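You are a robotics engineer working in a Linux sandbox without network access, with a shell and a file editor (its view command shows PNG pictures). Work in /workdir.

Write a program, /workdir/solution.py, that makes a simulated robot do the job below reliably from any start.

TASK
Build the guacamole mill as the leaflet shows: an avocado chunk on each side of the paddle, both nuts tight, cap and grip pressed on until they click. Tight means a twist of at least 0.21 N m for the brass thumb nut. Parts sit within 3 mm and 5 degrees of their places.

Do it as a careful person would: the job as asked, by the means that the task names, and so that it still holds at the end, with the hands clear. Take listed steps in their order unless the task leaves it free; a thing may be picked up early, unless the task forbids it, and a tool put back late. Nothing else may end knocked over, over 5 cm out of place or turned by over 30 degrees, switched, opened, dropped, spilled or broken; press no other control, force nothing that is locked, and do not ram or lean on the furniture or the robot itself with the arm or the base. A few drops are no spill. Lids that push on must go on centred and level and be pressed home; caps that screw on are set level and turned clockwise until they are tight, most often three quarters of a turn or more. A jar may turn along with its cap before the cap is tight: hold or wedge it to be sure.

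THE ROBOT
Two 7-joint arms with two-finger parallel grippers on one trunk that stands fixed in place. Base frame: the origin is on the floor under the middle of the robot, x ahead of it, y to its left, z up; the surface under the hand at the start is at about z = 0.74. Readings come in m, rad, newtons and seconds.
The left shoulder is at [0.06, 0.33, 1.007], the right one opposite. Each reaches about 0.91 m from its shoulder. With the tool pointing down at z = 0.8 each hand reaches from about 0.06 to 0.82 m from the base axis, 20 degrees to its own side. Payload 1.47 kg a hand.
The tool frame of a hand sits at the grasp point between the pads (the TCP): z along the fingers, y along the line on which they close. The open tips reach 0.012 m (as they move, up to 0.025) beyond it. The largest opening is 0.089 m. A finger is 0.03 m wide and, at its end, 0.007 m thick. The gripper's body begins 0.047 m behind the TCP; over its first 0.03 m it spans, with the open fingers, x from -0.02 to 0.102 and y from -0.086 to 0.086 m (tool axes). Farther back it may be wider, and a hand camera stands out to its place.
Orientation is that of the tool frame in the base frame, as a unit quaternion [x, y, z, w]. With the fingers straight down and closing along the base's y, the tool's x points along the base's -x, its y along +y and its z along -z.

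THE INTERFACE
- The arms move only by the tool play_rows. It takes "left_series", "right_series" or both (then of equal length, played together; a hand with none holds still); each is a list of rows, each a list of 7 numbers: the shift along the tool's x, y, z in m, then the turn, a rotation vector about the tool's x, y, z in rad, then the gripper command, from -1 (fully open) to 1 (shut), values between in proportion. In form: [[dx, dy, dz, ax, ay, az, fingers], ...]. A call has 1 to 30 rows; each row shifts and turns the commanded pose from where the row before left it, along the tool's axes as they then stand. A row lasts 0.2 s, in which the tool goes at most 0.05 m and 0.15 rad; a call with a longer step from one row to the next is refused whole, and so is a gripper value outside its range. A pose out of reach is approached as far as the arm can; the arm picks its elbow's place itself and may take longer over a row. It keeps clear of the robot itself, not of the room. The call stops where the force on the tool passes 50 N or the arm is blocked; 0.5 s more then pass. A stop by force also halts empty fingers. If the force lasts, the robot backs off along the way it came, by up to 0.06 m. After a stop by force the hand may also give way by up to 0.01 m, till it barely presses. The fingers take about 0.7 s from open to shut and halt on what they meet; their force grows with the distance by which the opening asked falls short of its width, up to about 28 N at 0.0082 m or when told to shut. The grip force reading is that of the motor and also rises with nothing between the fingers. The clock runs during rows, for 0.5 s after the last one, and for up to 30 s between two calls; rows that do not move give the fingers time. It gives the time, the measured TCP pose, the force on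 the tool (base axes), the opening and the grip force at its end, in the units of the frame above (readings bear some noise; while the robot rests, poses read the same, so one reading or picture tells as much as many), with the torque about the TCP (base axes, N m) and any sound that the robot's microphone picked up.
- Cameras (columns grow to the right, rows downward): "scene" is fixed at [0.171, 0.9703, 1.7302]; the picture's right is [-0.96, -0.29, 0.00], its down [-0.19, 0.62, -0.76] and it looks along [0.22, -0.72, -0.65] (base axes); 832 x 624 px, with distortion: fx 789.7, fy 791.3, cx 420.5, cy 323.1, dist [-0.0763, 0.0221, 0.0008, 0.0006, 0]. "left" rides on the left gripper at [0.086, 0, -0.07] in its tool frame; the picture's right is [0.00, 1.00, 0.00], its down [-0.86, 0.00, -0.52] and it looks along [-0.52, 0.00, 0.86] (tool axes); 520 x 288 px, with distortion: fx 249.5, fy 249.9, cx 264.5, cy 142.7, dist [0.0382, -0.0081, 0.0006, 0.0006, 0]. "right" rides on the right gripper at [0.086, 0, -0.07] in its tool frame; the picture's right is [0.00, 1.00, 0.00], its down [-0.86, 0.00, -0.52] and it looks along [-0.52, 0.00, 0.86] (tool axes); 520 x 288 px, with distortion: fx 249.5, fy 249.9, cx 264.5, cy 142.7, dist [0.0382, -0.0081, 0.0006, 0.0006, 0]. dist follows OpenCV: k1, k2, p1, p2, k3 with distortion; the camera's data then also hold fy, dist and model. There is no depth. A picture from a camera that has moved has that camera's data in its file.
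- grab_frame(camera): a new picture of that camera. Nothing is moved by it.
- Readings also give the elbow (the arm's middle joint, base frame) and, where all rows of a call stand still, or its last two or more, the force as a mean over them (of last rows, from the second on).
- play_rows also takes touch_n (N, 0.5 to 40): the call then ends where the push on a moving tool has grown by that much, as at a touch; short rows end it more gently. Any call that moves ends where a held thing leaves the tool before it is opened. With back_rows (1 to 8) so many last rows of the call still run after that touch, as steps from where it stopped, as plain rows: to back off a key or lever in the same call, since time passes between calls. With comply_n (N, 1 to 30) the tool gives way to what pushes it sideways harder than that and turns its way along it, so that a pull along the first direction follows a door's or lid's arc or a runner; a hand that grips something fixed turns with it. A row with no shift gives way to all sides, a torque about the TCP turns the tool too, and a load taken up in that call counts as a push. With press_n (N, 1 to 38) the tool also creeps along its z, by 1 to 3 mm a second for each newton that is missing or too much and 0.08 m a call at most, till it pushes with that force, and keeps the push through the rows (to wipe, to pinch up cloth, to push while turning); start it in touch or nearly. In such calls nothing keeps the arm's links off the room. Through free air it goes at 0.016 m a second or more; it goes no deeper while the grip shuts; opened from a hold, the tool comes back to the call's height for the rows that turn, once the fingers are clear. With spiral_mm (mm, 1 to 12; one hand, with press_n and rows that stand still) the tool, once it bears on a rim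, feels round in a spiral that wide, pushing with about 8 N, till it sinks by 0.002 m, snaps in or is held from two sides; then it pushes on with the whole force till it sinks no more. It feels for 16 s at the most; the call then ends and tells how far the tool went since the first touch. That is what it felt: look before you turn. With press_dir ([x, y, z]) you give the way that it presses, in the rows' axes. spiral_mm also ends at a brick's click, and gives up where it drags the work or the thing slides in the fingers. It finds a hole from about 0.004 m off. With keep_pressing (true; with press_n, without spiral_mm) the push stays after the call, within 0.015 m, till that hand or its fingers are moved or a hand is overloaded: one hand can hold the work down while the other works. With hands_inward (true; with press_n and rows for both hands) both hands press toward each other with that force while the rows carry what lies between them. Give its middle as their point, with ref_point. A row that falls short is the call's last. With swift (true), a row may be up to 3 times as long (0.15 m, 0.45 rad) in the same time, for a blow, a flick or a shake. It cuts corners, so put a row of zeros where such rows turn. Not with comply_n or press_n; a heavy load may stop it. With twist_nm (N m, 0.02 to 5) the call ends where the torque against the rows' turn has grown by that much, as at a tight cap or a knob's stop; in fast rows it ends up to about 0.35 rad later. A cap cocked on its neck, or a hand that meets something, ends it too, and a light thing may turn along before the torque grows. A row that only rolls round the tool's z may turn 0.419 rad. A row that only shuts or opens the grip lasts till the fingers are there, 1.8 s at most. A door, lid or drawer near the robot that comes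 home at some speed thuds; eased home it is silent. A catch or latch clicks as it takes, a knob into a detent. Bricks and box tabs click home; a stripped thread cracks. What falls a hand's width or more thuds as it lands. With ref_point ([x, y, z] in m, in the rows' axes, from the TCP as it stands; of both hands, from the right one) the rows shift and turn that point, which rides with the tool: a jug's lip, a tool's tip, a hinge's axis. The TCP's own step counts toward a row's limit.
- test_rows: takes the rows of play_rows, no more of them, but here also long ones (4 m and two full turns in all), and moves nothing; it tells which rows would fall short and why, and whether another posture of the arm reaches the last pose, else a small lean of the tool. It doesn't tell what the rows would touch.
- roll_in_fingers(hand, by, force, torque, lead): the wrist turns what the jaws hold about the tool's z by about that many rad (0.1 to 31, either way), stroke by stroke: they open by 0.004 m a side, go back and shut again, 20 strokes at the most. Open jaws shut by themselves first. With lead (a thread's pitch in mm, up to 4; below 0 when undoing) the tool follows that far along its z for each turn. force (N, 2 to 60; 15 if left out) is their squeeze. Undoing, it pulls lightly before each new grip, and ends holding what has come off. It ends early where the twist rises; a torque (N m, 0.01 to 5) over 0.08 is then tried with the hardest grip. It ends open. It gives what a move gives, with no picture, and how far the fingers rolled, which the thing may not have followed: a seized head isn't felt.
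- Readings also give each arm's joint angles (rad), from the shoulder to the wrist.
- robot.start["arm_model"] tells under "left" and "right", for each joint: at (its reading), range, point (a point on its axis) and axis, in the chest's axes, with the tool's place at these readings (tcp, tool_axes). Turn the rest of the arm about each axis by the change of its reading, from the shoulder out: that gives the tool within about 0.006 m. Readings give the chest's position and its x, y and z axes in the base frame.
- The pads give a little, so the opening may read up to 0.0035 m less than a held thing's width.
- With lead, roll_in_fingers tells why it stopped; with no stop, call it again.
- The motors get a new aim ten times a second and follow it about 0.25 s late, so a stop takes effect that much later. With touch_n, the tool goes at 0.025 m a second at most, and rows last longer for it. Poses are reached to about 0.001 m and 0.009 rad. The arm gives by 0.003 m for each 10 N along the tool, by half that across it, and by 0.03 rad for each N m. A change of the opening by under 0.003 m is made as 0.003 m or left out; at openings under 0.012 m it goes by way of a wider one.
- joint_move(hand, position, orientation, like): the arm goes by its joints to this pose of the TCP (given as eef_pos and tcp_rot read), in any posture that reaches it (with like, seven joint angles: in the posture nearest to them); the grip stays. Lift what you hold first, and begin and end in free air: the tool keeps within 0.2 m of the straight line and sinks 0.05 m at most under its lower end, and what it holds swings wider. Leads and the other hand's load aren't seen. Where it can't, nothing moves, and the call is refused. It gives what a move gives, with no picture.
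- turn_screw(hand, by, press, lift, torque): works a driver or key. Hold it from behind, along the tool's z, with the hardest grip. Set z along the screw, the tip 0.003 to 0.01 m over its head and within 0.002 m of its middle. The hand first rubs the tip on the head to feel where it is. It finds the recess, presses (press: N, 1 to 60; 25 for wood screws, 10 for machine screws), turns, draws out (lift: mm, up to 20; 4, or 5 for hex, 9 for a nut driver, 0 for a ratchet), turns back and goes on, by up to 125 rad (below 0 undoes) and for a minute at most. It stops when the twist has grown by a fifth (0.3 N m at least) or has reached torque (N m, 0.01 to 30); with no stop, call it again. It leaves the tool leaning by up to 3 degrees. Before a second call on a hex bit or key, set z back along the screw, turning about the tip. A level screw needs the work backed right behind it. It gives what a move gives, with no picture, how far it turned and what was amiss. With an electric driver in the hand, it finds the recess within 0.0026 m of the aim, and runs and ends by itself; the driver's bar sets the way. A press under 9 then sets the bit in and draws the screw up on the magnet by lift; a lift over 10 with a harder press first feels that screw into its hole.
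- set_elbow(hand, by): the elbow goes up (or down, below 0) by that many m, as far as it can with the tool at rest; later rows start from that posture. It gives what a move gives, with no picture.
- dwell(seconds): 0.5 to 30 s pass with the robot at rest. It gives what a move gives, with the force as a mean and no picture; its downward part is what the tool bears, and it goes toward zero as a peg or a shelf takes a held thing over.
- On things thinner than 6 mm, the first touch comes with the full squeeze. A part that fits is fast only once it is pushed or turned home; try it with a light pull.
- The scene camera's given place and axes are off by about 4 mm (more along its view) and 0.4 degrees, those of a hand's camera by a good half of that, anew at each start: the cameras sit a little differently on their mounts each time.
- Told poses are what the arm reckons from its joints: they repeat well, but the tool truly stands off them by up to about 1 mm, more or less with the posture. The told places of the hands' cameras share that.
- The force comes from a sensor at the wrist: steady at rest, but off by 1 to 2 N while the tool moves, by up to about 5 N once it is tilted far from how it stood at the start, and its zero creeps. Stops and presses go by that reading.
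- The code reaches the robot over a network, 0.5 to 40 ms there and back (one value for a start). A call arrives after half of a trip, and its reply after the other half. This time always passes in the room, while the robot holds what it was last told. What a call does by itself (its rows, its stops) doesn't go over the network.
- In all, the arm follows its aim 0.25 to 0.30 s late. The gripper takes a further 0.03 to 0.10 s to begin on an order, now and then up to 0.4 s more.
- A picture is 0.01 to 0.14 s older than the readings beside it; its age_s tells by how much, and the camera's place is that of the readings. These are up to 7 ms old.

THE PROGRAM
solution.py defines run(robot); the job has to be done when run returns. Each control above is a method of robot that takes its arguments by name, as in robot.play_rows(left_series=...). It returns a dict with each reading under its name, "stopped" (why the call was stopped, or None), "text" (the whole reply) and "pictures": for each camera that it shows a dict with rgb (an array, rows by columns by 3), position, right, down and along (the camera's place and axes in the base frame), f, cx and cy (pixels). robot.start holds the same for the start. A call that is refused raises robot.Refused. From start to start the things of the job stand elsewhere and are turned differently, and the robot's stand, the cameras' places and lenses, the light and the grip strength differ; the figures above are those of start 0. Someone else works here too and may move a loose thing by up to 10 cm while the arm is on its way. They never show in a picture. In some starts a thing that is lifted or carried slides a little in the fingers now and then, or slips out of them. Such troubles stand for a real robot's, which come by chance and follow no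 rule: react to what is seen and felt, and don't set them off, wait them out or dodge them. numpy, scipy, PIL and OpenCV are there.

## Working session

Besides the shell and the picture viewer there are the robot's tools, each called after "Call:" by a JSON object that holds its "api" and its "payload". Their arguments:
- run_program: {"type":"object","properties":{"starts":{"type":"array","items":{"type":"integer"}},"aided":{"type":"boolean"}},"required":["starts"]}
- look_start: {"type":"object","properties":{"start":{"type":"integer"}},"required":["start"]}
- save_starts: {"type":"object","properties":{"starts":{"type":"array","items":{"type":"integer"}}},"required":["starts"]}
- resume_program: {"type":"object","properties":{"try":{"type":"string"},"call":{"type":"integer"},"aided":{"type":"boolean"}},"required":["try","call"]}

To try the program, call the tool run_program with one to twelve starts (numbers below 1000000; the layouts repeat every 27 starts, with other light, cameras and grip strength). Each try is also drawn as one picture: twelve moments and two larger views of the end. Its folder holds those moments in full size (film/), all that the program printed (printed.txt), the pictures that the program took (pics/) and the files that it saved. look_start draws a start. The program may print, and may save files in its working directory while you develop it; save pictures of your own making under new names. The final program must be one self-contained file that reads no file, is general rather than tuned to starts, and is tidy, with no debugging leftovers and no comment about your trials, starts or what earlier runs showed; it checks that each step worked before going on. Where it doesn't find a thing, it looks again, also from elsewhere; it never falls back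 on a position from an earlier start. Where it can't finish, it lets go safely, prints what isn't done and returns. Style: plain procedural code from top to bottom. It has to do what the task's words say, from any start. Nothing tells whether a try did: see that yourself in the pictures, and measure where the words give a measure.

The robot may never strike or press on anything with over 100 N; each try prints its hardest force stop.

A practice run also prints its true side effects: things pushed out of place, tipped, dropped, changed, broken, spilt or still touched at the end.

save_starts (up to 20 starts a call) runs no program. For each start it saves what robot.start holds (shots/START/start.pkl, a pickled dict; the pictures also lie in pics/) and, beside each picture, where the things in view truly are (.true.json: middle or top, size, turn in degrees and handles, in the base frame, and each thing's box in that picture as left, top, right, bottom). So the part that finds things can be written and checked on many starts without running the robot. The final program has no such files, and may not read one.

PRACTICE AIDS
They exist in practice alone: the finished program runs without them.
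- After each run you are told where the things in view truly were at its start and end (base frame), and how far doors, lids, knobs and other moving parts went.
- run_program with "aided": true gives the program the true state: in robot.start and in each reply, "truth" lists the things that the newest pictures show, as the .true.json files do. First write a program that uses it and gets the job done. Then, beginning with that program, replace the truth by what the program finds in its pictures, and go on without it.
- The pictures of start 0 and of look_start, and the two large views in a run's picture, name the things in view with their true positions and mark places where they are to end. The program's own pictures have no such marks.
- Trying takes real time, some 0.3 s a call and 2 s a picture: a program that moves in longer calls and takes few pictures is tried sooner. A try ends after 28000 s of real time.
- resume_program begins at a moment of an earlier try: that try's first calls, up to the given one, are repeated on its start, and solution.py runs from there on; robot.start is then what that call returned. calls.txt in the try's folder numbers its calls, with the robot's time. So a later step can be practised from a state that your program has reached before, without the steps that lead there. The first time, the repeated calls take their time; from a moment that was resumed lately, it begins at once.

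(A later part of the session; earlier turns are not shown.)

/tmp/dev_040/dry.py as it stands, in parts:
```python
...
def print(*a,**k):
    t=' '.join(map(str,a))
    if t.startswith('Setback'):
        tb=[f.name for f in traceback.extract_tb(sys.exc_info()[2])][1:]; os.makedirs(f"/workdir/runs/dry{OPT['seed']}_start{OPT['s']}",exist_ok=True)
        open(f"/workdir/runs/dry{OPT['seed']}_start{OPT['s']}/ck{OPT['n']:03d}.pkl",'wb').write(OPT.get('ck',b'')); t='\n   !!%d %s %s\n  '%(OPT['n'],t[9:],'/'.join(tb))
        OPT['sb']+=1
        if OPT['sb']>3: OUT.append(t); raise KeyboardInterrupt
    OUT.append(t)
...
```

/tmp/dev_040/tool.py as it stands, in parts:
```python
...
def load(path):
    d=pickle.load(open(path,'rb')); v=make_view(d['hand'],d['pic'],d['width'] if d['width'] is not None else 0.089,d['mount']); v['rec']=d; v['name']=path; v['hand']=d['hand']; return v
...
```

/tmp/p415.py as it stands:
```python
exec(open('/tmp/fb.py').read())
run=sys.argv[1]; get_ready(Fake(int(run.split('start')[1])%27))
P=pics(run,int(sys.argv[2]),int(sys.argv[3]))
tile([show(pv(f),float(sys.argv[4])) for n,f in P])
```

```bash
cd /workdir && export OMP_NUM_THREADS=1 && python3 /tmp/p415.py 040_start430 531 600 0.7 && cp m.png m1.png; python3 - <<'E'
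import json,glob,numpy as np
for n in (534,539,543,548,550,555,557,576,580,585,587,591,595,597,601):
    d=json.load(open(f'/workdir/runs/040_start430/pics/{n}_right.json'))
    print(n,np.round(d['position'],3),np.round(d['along'],2),np.round(d['down'],2))
E
cat runs/040_start434/printed.txt | head -3; ls runs/040_start434/pics | grep png | tr '\n' ' '
```

```text
534 [ 0.598 -0.536  0.897] [-0.52  0.01 -0.86] [-0.86  0.01  0.52]
539 [ 0.598 -0.537  0.837] [-0.52  0.01 -0.86] [-0.86  0.01  0.52]
543 [ 0.511 -0.535  1.062] [-0.  0. -1.] [-0.86  0.5   0.  ]
548 [ 0.486 -0.097  1.142] [ 0.  0. -1.] [-0.01 -1.   -0.  ]
550 [ 0.596 -0.246  1.142] [-0.  0. -1.] [-0. -1. -0.]
555 [ 0.485 -0.345  1.142] [-0.  0. -1.] [0. 1. 0.]
557 [ 0.646 -0.406  1.141] [-0.  0. -1.] [0. 1. 0.]
576 [ 0.59  -0.404  0.972] [-0.29 -0.5  -0.82] [-0.41 -0.71  0.57]
580 [ 0.613 -0.05   1.089] [ 0.  0. -1.] [-1. -0. -0.]
585 [ 0.511 -0.414  1.008] [-0.   -0.44 -0.9 ] [ 0.   -0.9   0.44]
587 [ 0.59  -0.404  0.972] [-0.29 -0.5  -0.82] [-0.41 -0.71  0.57]
591 [ 0.614 -0.05   1.089] [-0.  0. -1.] [-1.  0.  0.]
595 [ 0.511 -0.414  1.008] [-0.   -0.43 -0.9 ] [-0.   -0.9   0.43]
597 [ 0.591 -0.405  0.973] [-0.29 -0.49 -0.82] [-0.41 -0.71  0.57]
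601 [ 0.613 -0.05   1.089] [ 0.  0. -1.] [-1.  0. -0.]
Setback: the short spacer has slipped.
Setback: the right hand was stopped in row 3 (right hand): the held thing left the tool; the commanded pose is now the measured one.
Setback: no short spacer is to be seen.
000_left.png 000_right.png 000_scene.png 005_right.png 007_right.png 010_right.png 015_right.png 017_right.png 021_left.png 024_left.png 031_right.png 038_right.png 044_right.png 050_right.png 057_right.png 076_right.png 081_right.png 084_right.png 090_right.png 098_right.png 1002_right.png 1004_right.png 1007_right.png 1011_right.png 1014_right.png 1016_right.png 1018_right.png 1020_right.png 1024_left.png 1028_left.png 1031_right.png 1035_right.png 1037_right.png 1039_right.png 1041_right.png 1045_right.png 1047_right.png 1050_left.png 1052_left.png 1055_right.png 1059_right.png 1061_right.png 1063_right.png 1065_right.png 1069_right.png 1071_right.png 1075_left.png 1077_left.png 1080_right.png 1084_right.png 1086_right.png 1088_right.png 1090_right.png 1092_right.png 1094_right.png 1097_left.png 1101_left.png 1104_right.png 1108_right.png 1110_right.png 1113_right.png 1117_right.png 1120_right.png 1122_right.png 1126_right.png 1129_right.png 1132_left.png 1134_left.png 1137_right.png 1141_right.png 1143_right.png 1146_right.png 1150_right.png 1153_right.png 1155_right.png 1159_right.png 115_right.png 1161_right.png 1164_left.png 1166_left.png 1169_right.png 1173_right.png 1175_right.png 1178_right.png 1183_right.png 1186_right.png 1188_right.png 1190_right.png 1192_right.png 1195_left.png 1199_left.png 119_right.png 1202_right.png 1206_right.png 1208_right.png 1211_right.png 1215_right.png 125_right.png 130_right.png 139_right.png 153_right.png 158_right.png 165_right.png 171_right.png 177_right.png 189_left.png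 194_left.png 201_left.png 207_left.png 213_left.png 221_left.png 226_left.png 233_left.png 238_left.png 245_left.png 259_left.png 262_left.png 266_left.png 271_left.png 278_left.png 291_left.png 295_left.png 302_left.png 307_left.png 313_left.png 326_left.png 331_right.png 335_right.png 341_right.png 346_right.png 352_right.png 365_right.png 370_right.png 377_right.png 384_right.png 390_right.png 403_right.png 407_right.png 412_left.png 419_left.png 432_left.png 438_left.png 451_left.png 455_right.png 459_right.png 466_right.png 471_right.png 477_right.png 492_right.png 497_right.png 501_right.png 506_right.png 512_right.png 527_right.png 531_right.png 535_right.png 539_right.png 543_right.png 548_right.png 553_right.png 555_right.png 559_right.png 561_right.png 565_left.png 567_left.png 570_right.png 575_right.png 577_right.png 580_right.png 584_right.png 587_right.png 589_right.png 593_right.png 595_right.png 598_left.png 600_left.png 604_right.png 608_right.png 610_right.png 612_right.png 614_right.png 616_right.png 618_right.png 621_left.png 625_left.png 628_right.png 633_right.png 635_right.png 637_right.png 639_right.png 643_right.png 645_right.png 648_left.png 650_left.png 653_right.png 657_right.png 659_right.png 663_right.png 667_right.png 670_right.png 672_right.png 676_right.png 678_right.png 681_left.png 683_left.png 686_right.png 690_right.png 692_right.png 695_right.png 697_right.png 699_right.png 701_right.png 704_left.png 708_left.png 711_right.png 715_right.png 717_right.png 719_right.png 721_right.png 725_right.png 727_right.png 731_left.png 733_left.png 736_right.png 740_right.png 742_right.png 745_right.png 749_right.png 752_right.png 754_right.png 758_right.png 760_right.png 764_left.png 766_left.png 769_right.png 773_right.png 775_right.png 777_right.png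 779_right.png 781_right.png 783_right.png 786_left.png 790_left.png 793_right.png 797_right.png 800_right.png 802_right.png 804_right.png 808_right.png 810_right.png 813_left.png 815_left.png 818_right.png 822_right.png 824_right.png 826_right.png 828_right.png 832_right.png 834_right.png 837_left.png 840_left.png 843_right.png 847_right.png 849_right.png 852_right.png 856_right.png 859_right.png 861_right.png 863_right.png 865_right.png 868_left.png 872_left.png 875_right.png 880_right.png 882_right.png 884_right.png 886_right.png 890_right.png 892_right.png 895_left.png 897_left.png 900_right.png 904_right.png 906_right.png 908_right.png 910_right.png 914_right.png 916_right.png 919_left.png 921_left.png 925_right.png 929_right.png 931_right.png 933_right.png 935_right.png 937_right.png 939_right.png 942_left.png 946_left.png 949_right.png 953_right.png 955_right.png 957_right.png 959_right.png 963_right.png 965_right.png 968_left.png 970_left.png 974_right.png 978_right.png 980_right.png 982_right.png 984_right.png 988_right.png 990_right.png 993_left.png 995_left.png 998_right.png 
```

View /workdir/m1.png

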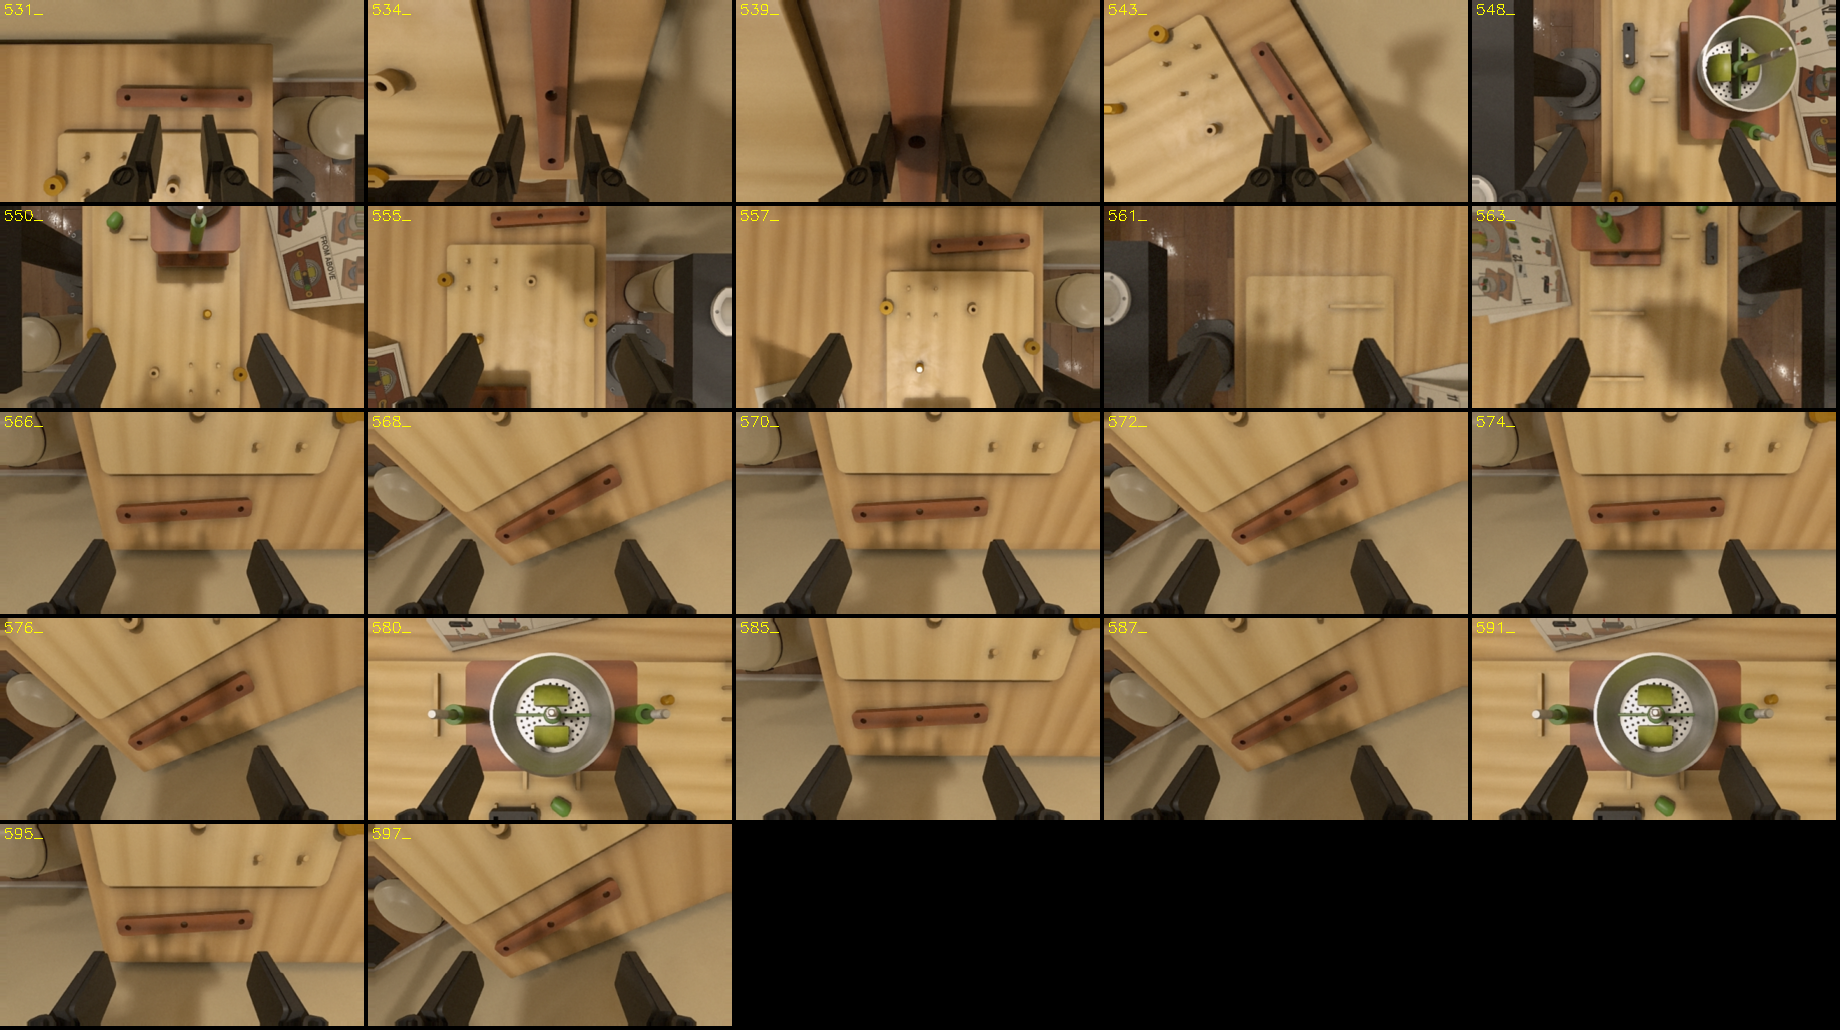

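```bash
cd /workdir && export OMP_NUM_THREADS=1 && python3 /tmp/p415.py 040_start434 403 580 0.55; grep -n "WALL" dev/10_head.py dev/40_parts.py; awk '$1>=455 && $1<=515' runs/040_start434/calls.txt | tr '\n' ';'
```

```text
dev/40_parts.py:11:TABLE_EDGE, WALL = -0.254, -0.575
455 880.1 s play_rows;456 880.1 s grab_frame;457 881.6 s play_rows;458 883.0 s play_rows;459 886.8 s play_rows;460 889.3 s joint_move;461 894.9 s play_rows;462 894.9 s grab_frame;463 896.1 s play_rows;464 897.2 s play_rows;465 898.0 s play_rows;466 898.9 s play_rows;467 902.6 s play_rows;468 904.0 s play_rows;469 905.4 s play_rows;470 906.6 s play_rows;471 910.6 s play_rows;472 911.8 s play_rows;473 912.9 s play_rows;474 916.8 s play_rows;475 921.0 s play_rows;476 921.0 s grab_frame;477 922.8 s play_rows;478 925.2 s joint_move;479 927.8 s play_rows;480 927.8 s grab_frame;481 929.1 s play_rows;482 932.1 s joint_move;483 936.8 s play_rows;484 936.8 s grab_frame;485 938.4 s play_rows;486 940.9 s joint_move;487 945.7 s play_rows;488 945.7 s grab_frame;489 950.3 s play_rows;490 952.3 s joint_move;491 955.0 s play_rows;492 955.0 s grab_frame;493 957.4 s play_rows;494 960.9 s joint_move;495 964.7 s play_rows;496 964.7 s grab_frame;497 967.8 s play_rows;498 973.0 s joint_move;499 973.8 s play_rows;500 975.4 s play_rows;501 975.4 s grab_frame;502 976.9 s joint_move;503 976.9 s grab_frame;504 977.9 s play_rows;505 983.1 s joint_move;506 983.8 s play_rows;507 983.8 s grab_frame;508 986.1 s joint_move;509 986.1 s grab_frame;510 990.3 s joint_move;511 993.7 s joint_move;512 994.8 s play_rows;513 994.8 s grab_frame;514 1000.2 s joint_move;515 1000.2 s grab_frame;
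```

View /workdir/m.png

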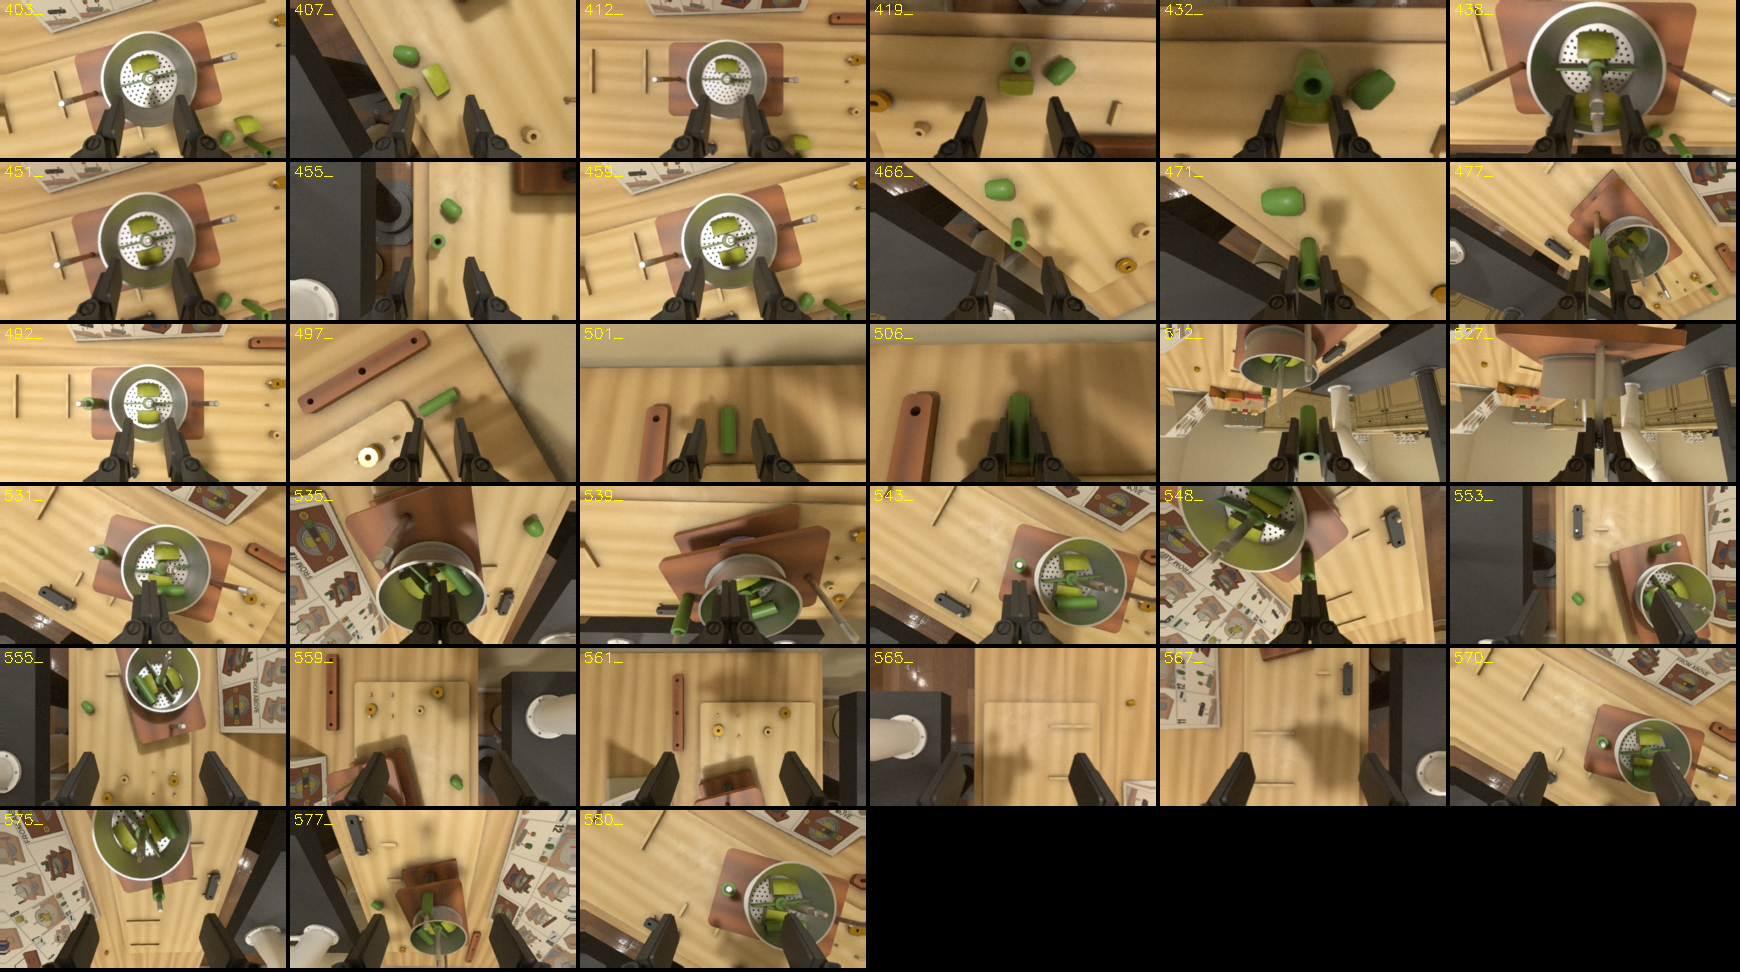

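```bash
cd /workdir && python3 - <<'E'
import json,glob,numpy as np,cv2
ims=[]
for n in (492,512,527,531):
    d=json.load(open(f'/workdir/runs/040_start434/pics/{n}_right.json'))
    print(n,np.round(d['position'],3),np.round(d['along'],2),np.round(d['down'],2))
    im=cv2.resize(cv2.imread(f'/workdir/runs/040_start434/pics/{n}_right.png'),None,fx=1.7,fy=1.7,interpolation=cv2.INTER_CUBIC); cv2.putText(im,str(n),(3,20),0,0.7,(0,0,255),2); ims.append(im)
cv2.imwrite('m.png',np.vstack([np.hstack(ims[:2]),np.hstack(ims[2:])]))
E
sed -n 286,335p dev/70_steps.py; cat dev/50_seeing.py
```

```text
492 [ 5.140e-01 -1.000e-03  1.129e+00] [ 0. -0. -1.] [-1.   -0.01 -0.  ]
512 [ 0.581 -0.206  1.009] [-0.49  0.84 -0.24] [-0.12  0.21  0.97]
527 [ 0.58  -0.199  1.009] [-0.5   0.84 -0.23] [-0.13  0.19  0.97]
531 [ 0.511 -0.086  1.102] [ 0.  0. -1.] [-0.87 -0.5  -0.  ]
    """Taps the held part down at the likeliest spots not yet tried, till it goes in; its seat then lies there.

    With a lever, the distance from the part's middle at which it has to fit, its turn is searched too."""
    hand, pose = STATE['held']['hand'], held_pose()
    start = shifted(STATE['aim'][hand], Z * (tool_pose(hand) - STATE['aim'][hand])[2, 3])
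    axes = np.c_[np.cross(unit(start[:3, 1] * [1, 1, 0]), Z), unit(start[:3, 1] * [1, 1, 0]), Z]
    across_hole, turned = np.linspace(-4.5, 4.5, 31) * MM, np.linspace(-1.6, 1.6, 9) * MM if lever else [0]
    spots = np.stack(np.meshgrid(across_hole, across_hole, turned), -1).reshape(-1, 3)
    odds = np.exp(-np.linalg.norm(spots / MM / [1.1, 0.75, 0.45], axis=1))
    for _ in range(PECKS):
        spot = spots[odds.argmax()]
        above = nudged(start, pose[:3, 3], axes, [*spot[:2], 2 * MM, 0, 0, spot[2] / (lever or 1)])
        raised = shifted(STATE['aim'][hand], Z * (above[2, 3] - STATE['aim'][hand][2, 3]))
        go(hand, raised, above, above, shifted(above, -Z * 5.5 * MM), stride=0.003)
        check_still_held()
        moved = held_pose()[:3, 3] - pose[:3, 3]
        reached = np.r_[moved @ axes[:, :2], turn_of(held_pose() @ inverse(pose))[2] * lever]
        log('peck', spot * 1000, reached * 1000, round(moved[2] * 1000, 1), push_on_part())
        if push_on_part()[2] < 2.5 or moved[2] < -2.7 * MM:
            seat['pose'] = shifted(seat['pose'], (held_pose() - seat['pose'])[:3, 3] * [1, 1, 0])
            return
        for centre, share in ((reached, 0.8), (spot, 0.3)):
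            odds *= 1 - share * np.exp(-(np.linalg.norm(spots - centre, axis=1) / play_room) ** 4)
    raise Setback(f"the {STATE['held']['part']['kind']} does not find its way in")


def wiggle_down(depth):
    """Lowers the held part in small circles and rocks it a little, past a ledge or a tight spot."""
    hand, centre = STATE['held']['hand'], held_pose()[:3, 3]
    rounds = [(np.cos(row * np.pi / 4), np.sin(row * np.pi / 4), row / 16) for row in range(16)] + [(0, 0, 1)]
    changes = [[1.3 * MM * x, 1.3 * MM * y, -depth * share, 0.015 * x, 0.015 * y, 0] for x, y, share in rounds]
    move(hand, *[nudged(STATE['aim'][hand], centre, np.eye(3), change) for change in changes], touch_n=12)


def slide_down(seat, end, enough):
    """Lowers the held part toward a height over its seat till it is low enough, and works it in where it catches.

    A part that stays stuck just short of that has slid in the fingers. Returns whether it has come to bear on something."""
    kind, lowest, stalls = STATE['held']['part']['kind'], np.inf, 0
    last_catch = min(seat['catches'], default=-np.inf)
    while stalls < (4 if seat['catches'] else 1):
        on_rods = kind in ON_RODS and height_over(seat) < last_catch - 3 * MM
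        touched = sink(seat, end, touch=2.5 if kind == 'chunk' else 9 if on_rods else 4)
        height = height_over(seat)
        log('height', round(height, 4), held_pose()[:2, 3] - seat['pose'][:2, 3], touched)
        check_still_held()
        if height < enough or stalls and height < min(enough + 6 * MM, last_catch - 5 * MM):
            return touched or push_on_part()[2] > 2.5
        stalls, lowest = (stalls + 1) * (height > lowest - 1.5 * MM), min(lowest, height)
        catch = min(seat['catches'], key=lambda catch: abs(height - catch), default=np.inf)


# ---------------------------------------------------------------- seeing the parts

# Scores from which a part counts as seen, as found, and as found in just that pose.
SEEN, SURE, PLAIN = 0.3, 0.45, 0.7


def ramp(value, start, end):
    return np.clip((value - start) / (end - start), 0, 1)


def likeness(view, colour):
    """For each pixel, how much it looks like a colour, judged against the wood as that camera last saw it from above."""
    if not view['maps']:
        logs = np.log(cv2.GaussianBlur(view['image'], (0, 0), 0.6) + 6)
        shades = np.stack([logs.mean(2), logs[..., 0] - logs[..., 1], logs[..., 1] - logs[..., 2]])
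        wood = (np.abs(shades[1] - 0.24) < 0.12) & (np.abs(shades[2] - 0.5) < 0.2) & (shades[0] > np.median(shades[0]))
        if wood.mean() > 0.03 and view['eye'][2, 2] < -0.6:
            STATE['wood'][view['hand']] = np.median(shades[:, wood], 1)
        usual = STATE['wood'].get(view['hand'], [np.percentile(shades[0], 80), 0.23, 0.47])
        light, red, yellow = shades - np.float32(usual)[:, None, None]
        ripe = ramp(yellow + red + 0.7 * light, -0.1, 0.1)
        glare = ramp(view['image'][..., 1], 195, 220) * ramp(light, 0.15, 0.3) * ramp(yellow, -0.44, -0.36)
        view['maps'] = {
            'red': ramp(red - 0.6 * yellow, 0.06, 0.2) * ramp(red, -0.04, 0.05) * ramp(light, -1.9, -1.4),
            'green': ramp(red, -0.03, -0.12) * ramp(yellow - 2 * red, 0.15, 0.35) * (1 - ripe),
            'avocado': ramp(red, 0.04, -0.08) * ramp(yellow, 0.15, 0.4) * ripe,
            'brass': np.maximum(ramp(yellow, 0.17, 0.45) * ramp(red, -0.14, -0.04), glare),
            'blue': ramp(yellow + red, -0.45, -0.85),
            'black': ramp(light + 2 * np.minimum(yellow + red, 0), -0.7, -1.15) * ramp(yellow + red, 0.22, 0.05)
            * ramp(yellow + red, -0.95, -0.7) * ramp(red, -0.36, -0.26),
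            'grey': ramp(yellow + red, -0.1, -0.3) * ramp(yellow + red, -0.95, -0.7) * ramp(light, -0.9, -0.5),
            'tin': ramp(yellow + red, -0.2, -0.45) * ramp(yellow + red, -1.1, -0.85) * ramp(light, -0.9, -0.5),
            'paper': ramp(yellow + red, -0.2, -0.32) * ramp(light, -1.0, -0.6),
            'steel': ramp(yellow + red + 0.15 * light, 0.0, -0.25),
            'yellow': ramp(yellow, 0.17, 0.5), 'light': ramp(light, -1.0, 0.3), 'dark': ramp(light, -0.7, -2.4)}
        view['maps']['lit red'] = view['maps']['red'] * ramp(light, -1.4, -0.3)
        view['maps']['lit black'] = view['maps']['black'] * ramp(light, -1.8, -0.7)
    return view['maps'][colour]


def outline(view, points):
    """Spots along the outline of a convex piece, their pixels and outward normals, and the outline itself."""
    pixels = project(view, points)
    ring = cv2.convexHull(pixels.astype(np.float32), returnPoints=False)[:, 0]
    edges = pixels[np.roll(ring, -1)] - pixels[ring]
    lengths = np.linalg.norm(edges, axis=1) + 1e-9
    ends = np.cumsum(lengths)
    marks = np.linspace(0, ends[-1], int(np.clip(ends[-1] / 3, 8, 200)), endpoint=False)
    edge = np.searchsorted(ends, marks, 'right')
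    back = ((ends[edge] - marks) / lengths[edge])[:, None]
    spots = points[ring[edge]] * back + points[np.roll(ring, -1)[edge]] * (1 - back)
    normals = edges[edge, ::-1] * [1, -1] / lengths[edge, None]
    return spots, project(view, spots), normals, pixels[ring].astype(np.float32)


def depth_in(ring, pixels):
    """How far some pixels lie inside a convex outline."""
    normals = (np.roll(ring, -1, 0) - ring)[:, ::-1] * [1, -1]
    normals /= np.linalg.norm(normals, axis=1)[:, None] + 1e-9
    return ((ring * normals).sum(1) - pixels @ normals.T).min(1)


def contours(view, kind, pose):
    """The visible stretches of a part's edges: (colour, spots, pixels, normals away from the colour) for each."""
    edges = KINDS[kind]['edges']
    lines = [outline(view, apply(pose, piece['points'])) for piece in edges]
    found = []
    for piece, (spots, pixels, normals, _) in zip(edges, lines):
        seen = visible(view, spots)
        for ring in view.get('hidden', ()):
            seen &= depth_in(ring, pixels) < -2
        if np.ptp(piece['points'][:, 2]) == 0:
            seen &= unit(view['eye'][:3, 3] - spots[0]) @ pose[:3, 2] * (1 if piece['points'][0, 2] else -1) > 0.3
        if piece['within'] is not None:
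            seen &= depth_in(outline(view, apply(pose, piece['within']))[3], pixels) > 2
        for other, line in zip(edges, lines):
            if other is not piece and other['colour'] == piece['colour'] and np.ptp(other['points'][:, 2]) > 0:
                seen &= piece['inward'] | (depth_in(line[3], pixels) < -1)
        if seen.any():
            found.append((piece['colour'], spots[seen], pixels[seen], normals[seen] * (-1 if piece['inward'] else 1)))
    return found


def nudged(pose, centre, axes, change):
    """A pose shifted and turned about a centre, along the given axes."""
    spin = turn(axes @ change[3:6])
    return frame(centre + spin @ (pose[:3, 3] - centre) + axes @ change[:3], spin @ pose[:3, :3])


def part_rows(view, kind, pose, reach):
    """The edge rows of a part, each with a last entry that is 0 on shiny steel and 1 on plain colours."""
    rows = [np.c_[edge_rows(view, *line, reach, likeness(view, colour)), np.full(len(line[0]), colour != 'steel')]
            for colour, *line in contours(view, kind, pose)]
    rows = np.vstack(rows or [np.zeros((0, 9))])
    rows[:, 7] = ramp(rows[:, 7], 0.05, 0.4)
    return rows


def fit(kind, pose, views, shift, tip, axes=np.eye(3), centre=None, reaches=(8, 4, 2)):
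    """Lays a part's outline on the edges in some pictures, with the doubt about its place (mm) and turn (degrees).

    Returns the pose, and the share of its visible outline that lies on edges of its colour."""
    spread = np.r_[np.multiply(shift, MM), np.radians(tip), 0.4] + 1e-6
    centre = apply(pose, KINDS[kind]['middle']) if centre is None else centre
    change, share = np.zeros(7), 0.0
    for reach in reaches:
        now = nudged(pose, centre, axes, change)
        rows = np.vstack([part_rows(view, kind, now, reach) for view in views])
        offsets, strength, plain = rows[:, 6:].T
        if plain.sum() < 8:
            return now, 0.0
        effect = np.c_[effect_on(rows, centre + axes @ change[:3], axes), np.ones(len(rows))]
        weights = strength * (0.3 + 0.7 * plain) * min(0.25, 30 / len(rows))
        step, misses = robust_step(effect, offsets - change[6], weights, spread, change, reach)
        change += step
        share = np.average(strength * (np.abs(misses) < 1.5), weights=plain)
    return nudged(pose, centre, axes, change), share


def sharpness(kind, pose, views):
    """How closely a part's outline follows the edges in some pictures, from 0 to 1."""
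    rows = np.vstack([part_rows(view, kind, pose, 2) for view in views])
    if len(rows) < 4:
        return 0.0
    offsets, strength, plain = rows[:, 6:].T
    near = np.exp(-((offsets - np.clip(np.median(offsets), -0.5, 0.5)) / 0.7) ** 2)
    return np.average(strength * near, weights=0.3 + 0.7 * plain)


def finger_match(views, mount):
    """How well the outline of the open fingers shows in some pictures, if the camera has a mount."""
    rows = np.vstack([finger_rows({**view, 'eye': view['tool'] @ mount}, 3) for view in views])
    return np.mean(np.sqrt(rows[:, 7]) * np.exp(-(rows[:, 6] / 1.5) ** 2))


def fit_mount(views, parts, shift, reaches):
    """The camera's mount, from a first guess at its shift, by where the open fingers and some level parts show."""
    spread = np.r_[1.1 * MM, 1.1 * MM, 2.5 * MM, [0.0035] * 3, 0.3, np.tile([0.004, 0.004, 0.03, 0.4], len(parts))]
    error = np.r_[shift, np.zeros(len(spread) - 3)]
    for reach in reaches:
        effects, offsets, weights = [], [], []
        for view in views:
            view = {**view, 'eye': view['tool'] @ CAMERA_MOUNT @ frame(error[:3], turn(error[3:6]))}
            found = [(finger_rows(view, reach), 6, None)]
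            for index, part in enumerate(parts if reach < 5 else ()):
                x, y, spin = error[7 + 4 * index:10 + 4 * index]
                pose = nudged(part['pose'], middle_of(part), np.eye(3), [x, y, 0, 0, 0, spin])
                found.append((part_rows(view, part['kind'], pose, reach), 10 + 4 * index, middle_of(part)))
            for rows, column, centre in found:
                effect = np.zeros((len(rows), len(error)))
                effect[:, :6], effect[:, column] = -effect_on(rows, view['eye'][:3, 3], view['eye'][:3, :3]), 1
                if centre is not None:
                    effect[:, column - 3:column] = effect_on(rows, centre, np.eye(3))[:, [0, 1, 5]]
                effects.append(effect)
                offsets.append(rows[:, 6] - error[column])
                weights.append((rows[:, 7] > 0.2) / len(views) if centre is None else 0.04 * rows[:, 7] * rows[:, 8])
        error += robust_step(np.vstack(effects), np.hstack(offsets), np.hstack(weights), spread, error, reach)[0]
    return CAMERA_MOUNT @ frame(error[:3], turn(error[3:6]))


def calibrate(views, parts=()):
    """The camera's true mount on the tool, by which the pictures are corrected. A poor fit is begun anew from other guesses."""
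    mount = fit_mount(views, parts, np.zeros(3), (14, 8, 4, 3, 3))
    if finger_match(views, mount) < 0.6:
        others = [fit_mount(views, parts, MM * np.array([x, y, z]), (6, 5, 4, 3, 3))
                  for x in (-6, -3, 0, 3, 6) for y in (-4, 0, 4) for z in (-4, 4)]
        mount = max([mount, *others], key=lambda other: finger_match(views, other) + 0.12 * (other is mount))
    for view in views:
        view['eye'] = view['tool'] @ mount
    return mount


def clear_pixels(view):
    """The pixels that look at the table top and not at a finger, the leaflet or the mill, or its parts of the colour sought."""
    if 'clear' not in view:
        height, width = view['image'].shape[:2]
        mask = np.zeros((height, width), np.uint8)
        mask[4:-4, 4:-4] = 1
        if 'bench' in STATE:
            spots = on_level(view, np.stack(np.meshgrid(np.arange(width), np.arange(height)), -1), TABLE_TOP)
            local = apply(inverse(STATE['bench']), spots)
            mask &= (local[..., 0] > TABLE_EDGE + 3 * MM) & (local[..., 1] > WALL + 10 * MM)
        for low, high in finger_boxes(view['opening']):
            box = np.stack(np.meshgrid(*np.transpose([low - 1.5 * MM, high + 1.5 * MM])), -1).reshape(-1, 3)
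            cv2.fillConvexPoly(mask, cv2.convexHull(project(view, apply(view['tool'], box)).astype(np.int32)), 0)
        for part in STATE['parts']:
            if part['placed'] and (part['kind'] == 'leaflet' or view.get('sought') in (None, KINDS[part['kind']]['colour'])):
                for solid in KINDS[part['kind']]['solids'] if part['kind'] == 'base' else [KINDS[part['kind']]['body']]:
                    cv2.fillConvexPoly(mask, cv2.convexHull(np.int32(project(view, apply(part['pose'], solid)))), 0)
        view['clear'] = mask.astype(np.float32)
    return view['clear']


def silhouette(kind, to_pixels, size):
    """A part's main colour as a mask, and a band beside it."""
    shape = np.zeros(size, np.uint8)
    for value, pieces in ((1, KINDS[kind]['solids']), (0, KINDS[kind]['holes'])):
        for piece in pieces:
            cv2.fillConvexPoly(shape, cv2.convexHull(np.int32(to_pixels(piece) * 16)), value, shift=4)
    return shape, cv2.dilate(shape, np.ones((13, 13))) - cv2.dilate(shape, np.ones((3, 3)))


def cover(kind, pose, views):
    """How well a part's shape covers a patch of its colour and no more, from 0 to 1."""
    scores, weights = [0.0], [0.1]
    for view in views:
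        points = apply(pose, np.vstack(KINDS[kind]['solids']))
        pixels = project(view, points)
        low, high = np.int32(np.maximum([pixels.min(0) - 8, pixels.max(0) + 9], 0))
        window = np.s_[low[1]:high[1], low[0]:high[0]]
        clear, like = clear_pixels(view)[window], likeness(view, KINDS[kind]['colour'])[window]
        if clear.any():
            inside, beside = silhouette(kind, lambda piece: project(view, apply(pose, piece)) - low, clear.shape) * clear
            scores.append((like * inside).sum() / (inside.sum() + 1) - 1.5 * (like * beside).sum() / (beside.sum() + 1))
            weights.append(sample(clear_pixels(view), pixels[None]).mean() ** 2)
    return np.average(scores, weights=weights)


def resting(kind, middle, heading, lean, level):
    """The pose of a part with its middle over a spot and its lowest point on a level."""
    axes = turn(Z * heading) @ turn(Y * np.radians(lean))
    pose = frame(middle - axes @ KINDS[kind]['middle'], axes)
    return shifted(pose, Z * (level - apply(pose, KINDS[kind]['body'])[:, 2].min()))


def is_tipped(pose):
    return 4 < lean_of(pose) < 80


def can_rest(kind, pose, slack=5 * MM):
    """Whether a part could stay so: on the board, on the table, or tipped over the board's edge."""
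    points = apply(pose, KINDS[kind]['body'])
    beyond, height = off_board(points), points[:, 2] - BOARD_TOP
    if height.min() > -4 * MM:
        return off_board(apply(pose, KINDS[kind]['middle'])) < slack
    return beyond[height < -3 * MM].min() > -slack and (not is_tipped(pose) or np.hypot(beyond, height).min() < slack + MM)


def mosaic(views, colour, z, area):
    """A colour's likeness on a level plane, as the mean over some pictures, and the spots of its cells."""
    spots = np.stack(np.meshgrid(*[np.arange(low, high, 0.002) for low, high in np.transpose(area)], [z]), -1)[:, :, 0]
    total, weight = 0, 1e-3
    for view in views:
        pixels = project(view, spots)
        clear = sample(clear_pixels(view), pixels)
        total, weight = total + clear * sample(likeness(view, colour), pixels), weight + clear
    return np.float32(total / weight), spots


def seeds(kind, views, lean, level=BOARD_TOP - 4 * MM, area=WORK_AREA):
    """The spots and headings at which the shape of a kind of part, seen from above, matches its colour, and how well."""
    poses = [resting(kind, np.zeros(3), heading, lean, level)
             for heading in np.arange(0, np.pi, np.pi / 12 if lean or KINDS[kind]['turns'] < 3 else np.pi)]
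    like, spots = mosaic(views, KINDS[kind]['colour'], apply(poses[0], KINDS[kind]['middle'])[2], area)
    half = int(np.ptp(np.vstack(KINDS[kind]['solids']), axis=0).max() / 0.003) + 8
    matches = []
    for pose in poses:
        inside, beside = silhouette(kind, lambda piece: apply(pose, piece)[:, :2] / 0.002 + half, (2 * half + 1,) * 2)
        kernel = np.float32(inside / inside.sum() - 0.8 * beside / beside.sum())
        matches.append(cv2.filter2D(like, -1, kernel, borderType=cv2.BORDER_CONSTANT))
    best = cv2.GaussianBlur(np.max(matches, 0), (0, 0), 1)
    peaks = np.argwhere((best == cv2.dilate(best, np.ones((13, 13)))) & (best > max(0.15, 0.35 * best.max())))
    return [(spots[row, column], np.argmax([match[row, column] for match in matches]) * np.pi / 12, best[row, column])
            for row, column in sorted(peaks, key=lambda peak: -best[tuple(peak)])[:8]]


def settle(kind, pose, views, shift=8, reaches=(8, 4, 2)):
    """Fits a part that rests on the bench; returns its pose and how well it shows."""
    axes = turn(Z * np.arctan2(pose[1, 2], pose[0, 2]))
    points = apply(pose, KINDS[kind]['body'])
    to_level = min([level - points[:, 2].min() for _, level in KINDS[kind]['rests']], key=abs)
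    if is_tipped(pose) or abs(to_level) > 3.5 * MM:
        pose, share = fit(kind, pose, views, (shift, shift, 0.3), (3, 10, 15), axes, points[points[:, 2].argmin()], reaches)
    else:
        tip = (0.1, 0.5, 15) if lean_of(pose) > 45 else (0.1, 0.1, 10)
        pose, share = fit(kind, shifted(pose, Z * to_level), views, (shift, shift, 0.3), tip, axes, None, reaches)
    return pose, (share + cover(kind, pose, views)) / 2 - 0.04 * (is_tipped(pose) or lean_of(pose) > 100)


def sightings(kind, views):
    """Where a kind of part seems to be in some pictures, as new parts."""
    found = []
    for lying in {lean == 90 for lean, _ in KINDS[kind]['rests']}:
        for spot, angle, _ in seeds(kind, views, 90 * lying):
            for lean, level in [rest for rest in KINDS[kind]['rests'] if (rest[0] == 90) == lying]:
                count = 8 if lean % 180 else 1 if KINDS[kind]['turns'] > 2 else 4
                poses = [resting(kind, spot, angle + 2 * np.pi * k / count, lean, level) for k in range(count)]
                scores = [cover(kind, pose, views) if can_rest(kind, pose, 10 * MM) else 0 for pose in poses]
                for index in np.argsort(scores)[-2:]:
                    if scores[index] > 0.05:
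                        pose, score = settle(kind, poses[index], views)
                        if score > 0.4 and can_rest(kind, pose):
                            found.append({'kind': kind, 'pose': pose, 'score': score, 'placed': False})
    return found


def askew_part(kind, spot, angle, views):
    """A new part near a spot, in the pose in which it shows best in some pictures, however it lies or leans."""
    angles = np.arange(8) * np.pi / 4
    leans = angles[:5] if KINDS[kind]['turns'] > 1 else angles
    turns = [turn(Z * (angle + heading)) @ turn(Y * lean) for heading in angles for lean in leans]
    poses = [frame(spot - axes @ KINDS[kind]['middle'], axes) for axes in turns]
    poses.sort(key=lambda pose: -cover(kind, pose, views))
    poses = [fit(kind, pose, views, (8, 8, 12), (20, 20, 20), reaches=(12, 7, 4, 2))[0] for pose in poses[:20]]
    poses = [fit(kind, pose, views, (3, 3, 3), (8, 8, 8), reaches=(3, 2))[0] for pose in poses]
    scores = [0.7 * sharpness(kind, pose, views) + 0.4 * cover(kind, pose, views) for pose in poses]
    return {'kind': kind, 'pose': poses[np.argmax(scores)], 'score': max(scores), 'placed': False, 'askew': True}


def is_borne(part):
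    """Whether a part lies on the bench or on something, and not in the air or in the table."""
    points = body_of(part)
    return points[:, 2].min() > TABLE_TOP - 4 * MM and (
        (points[:, 2] - ground(points)).min() < 12 * MM or cKDTree(obstacles()).query(points)[0].min() < 7 * MM)


def askew_sightings(kind, views, near=None, reach=0.0):
    """Where a kind of part seems to be, in any pose, in pictures from several sides: on the bench, or near a spot on anything."""
    area = WORK_AREA
    if near is not None:
        area = near[:2] + np.outer([-1, 1], [1, 1]) * (reach + size_of(kind) / 2)
        views = [{**{key: view[key] for key in view if key != 'clear'}, 'sought': KINDS[kind]['colour']} for view in views]
    levels = TABLE_TOP + np.arange(12) * 0.02
    starts = [seed for level in levels for lean in (0, 90) for seed in seeds(kind, views, lean, level, area)]
    taken = [body_of(part) for part in STATE['parts'] if part['score'] > SURE and not part['placed']]
    found = []
    for spot, angle, _ in sorted(starts, key=lambda seed: -seed[2]):
        if len(found) < 4 and all(np.linalg.norm(points - spot, axis=1).min() > 0.012 for points in taken):
            found.append(askew_part(kind, spot, angle, views))
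            taken.append(spot[None])
    return [part for part in found
            if part['score'] > SURE and is_borne(part) and (near is None or np.linalg.norm(middle_of(part) - near) < reach)]


def overlap(part, other):
    apart = np.linalg.norm(middle_of(other) - middle_of(part))
    return apart < 0.017 or apart < 0.15 and min(np.linalg.norm(body_of(one) - middle_of(two), axis=1).min()
                                                 for one, two in ((part, other), (other, part))) < 0.008


def sort_out(found, known):
    """Of some sightings, the best set in which none overlaps another or a known part and no kind is too many.

    The crank also passes for a long spacer that lies down, so a plain sighting of it keeps its name."""
    found = [part for part in found
             if not any(overlap(part, other) for other in known if other['kind'] == part['kind'] or not part.get('askew'))]
    found.sort(key=lambda part: -part['score'])
    cranks = [part for part in found if part['kind'] == 'crank' and part['score'] > PLAIN][:1]
    found = [part for part in found if part['kind'] != 'long spacer' or not any(overlap(part, crank) for crank in cranks)]
    kinds, clash = [part['kind'] for part in found], functools.cache(lambda a, b: overlap(found[a], found[b]))

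    def greedy(order):
        taken = []
        for index in order:
            room = KINDS[kinds[index]]['count'] - sum(other['kind'] == kinds[index] for other in known)
            if sum(kinds[other] == kinds[index] for other in taken) < room and not any(clash(index, other) for other in taken):
                taken.append(index)
        return taken

    best = greedy(range(len(found)))
    for first in sorted(kinds.index(kind) for kind in set(kinds)):
        other = greedy([first, *best, *range(len(found))])
        best = max(best, other, key=lambda taken: sum(found[k]['score'] - 0.3 for k in taken))
    return [found[index] for index in best]
```

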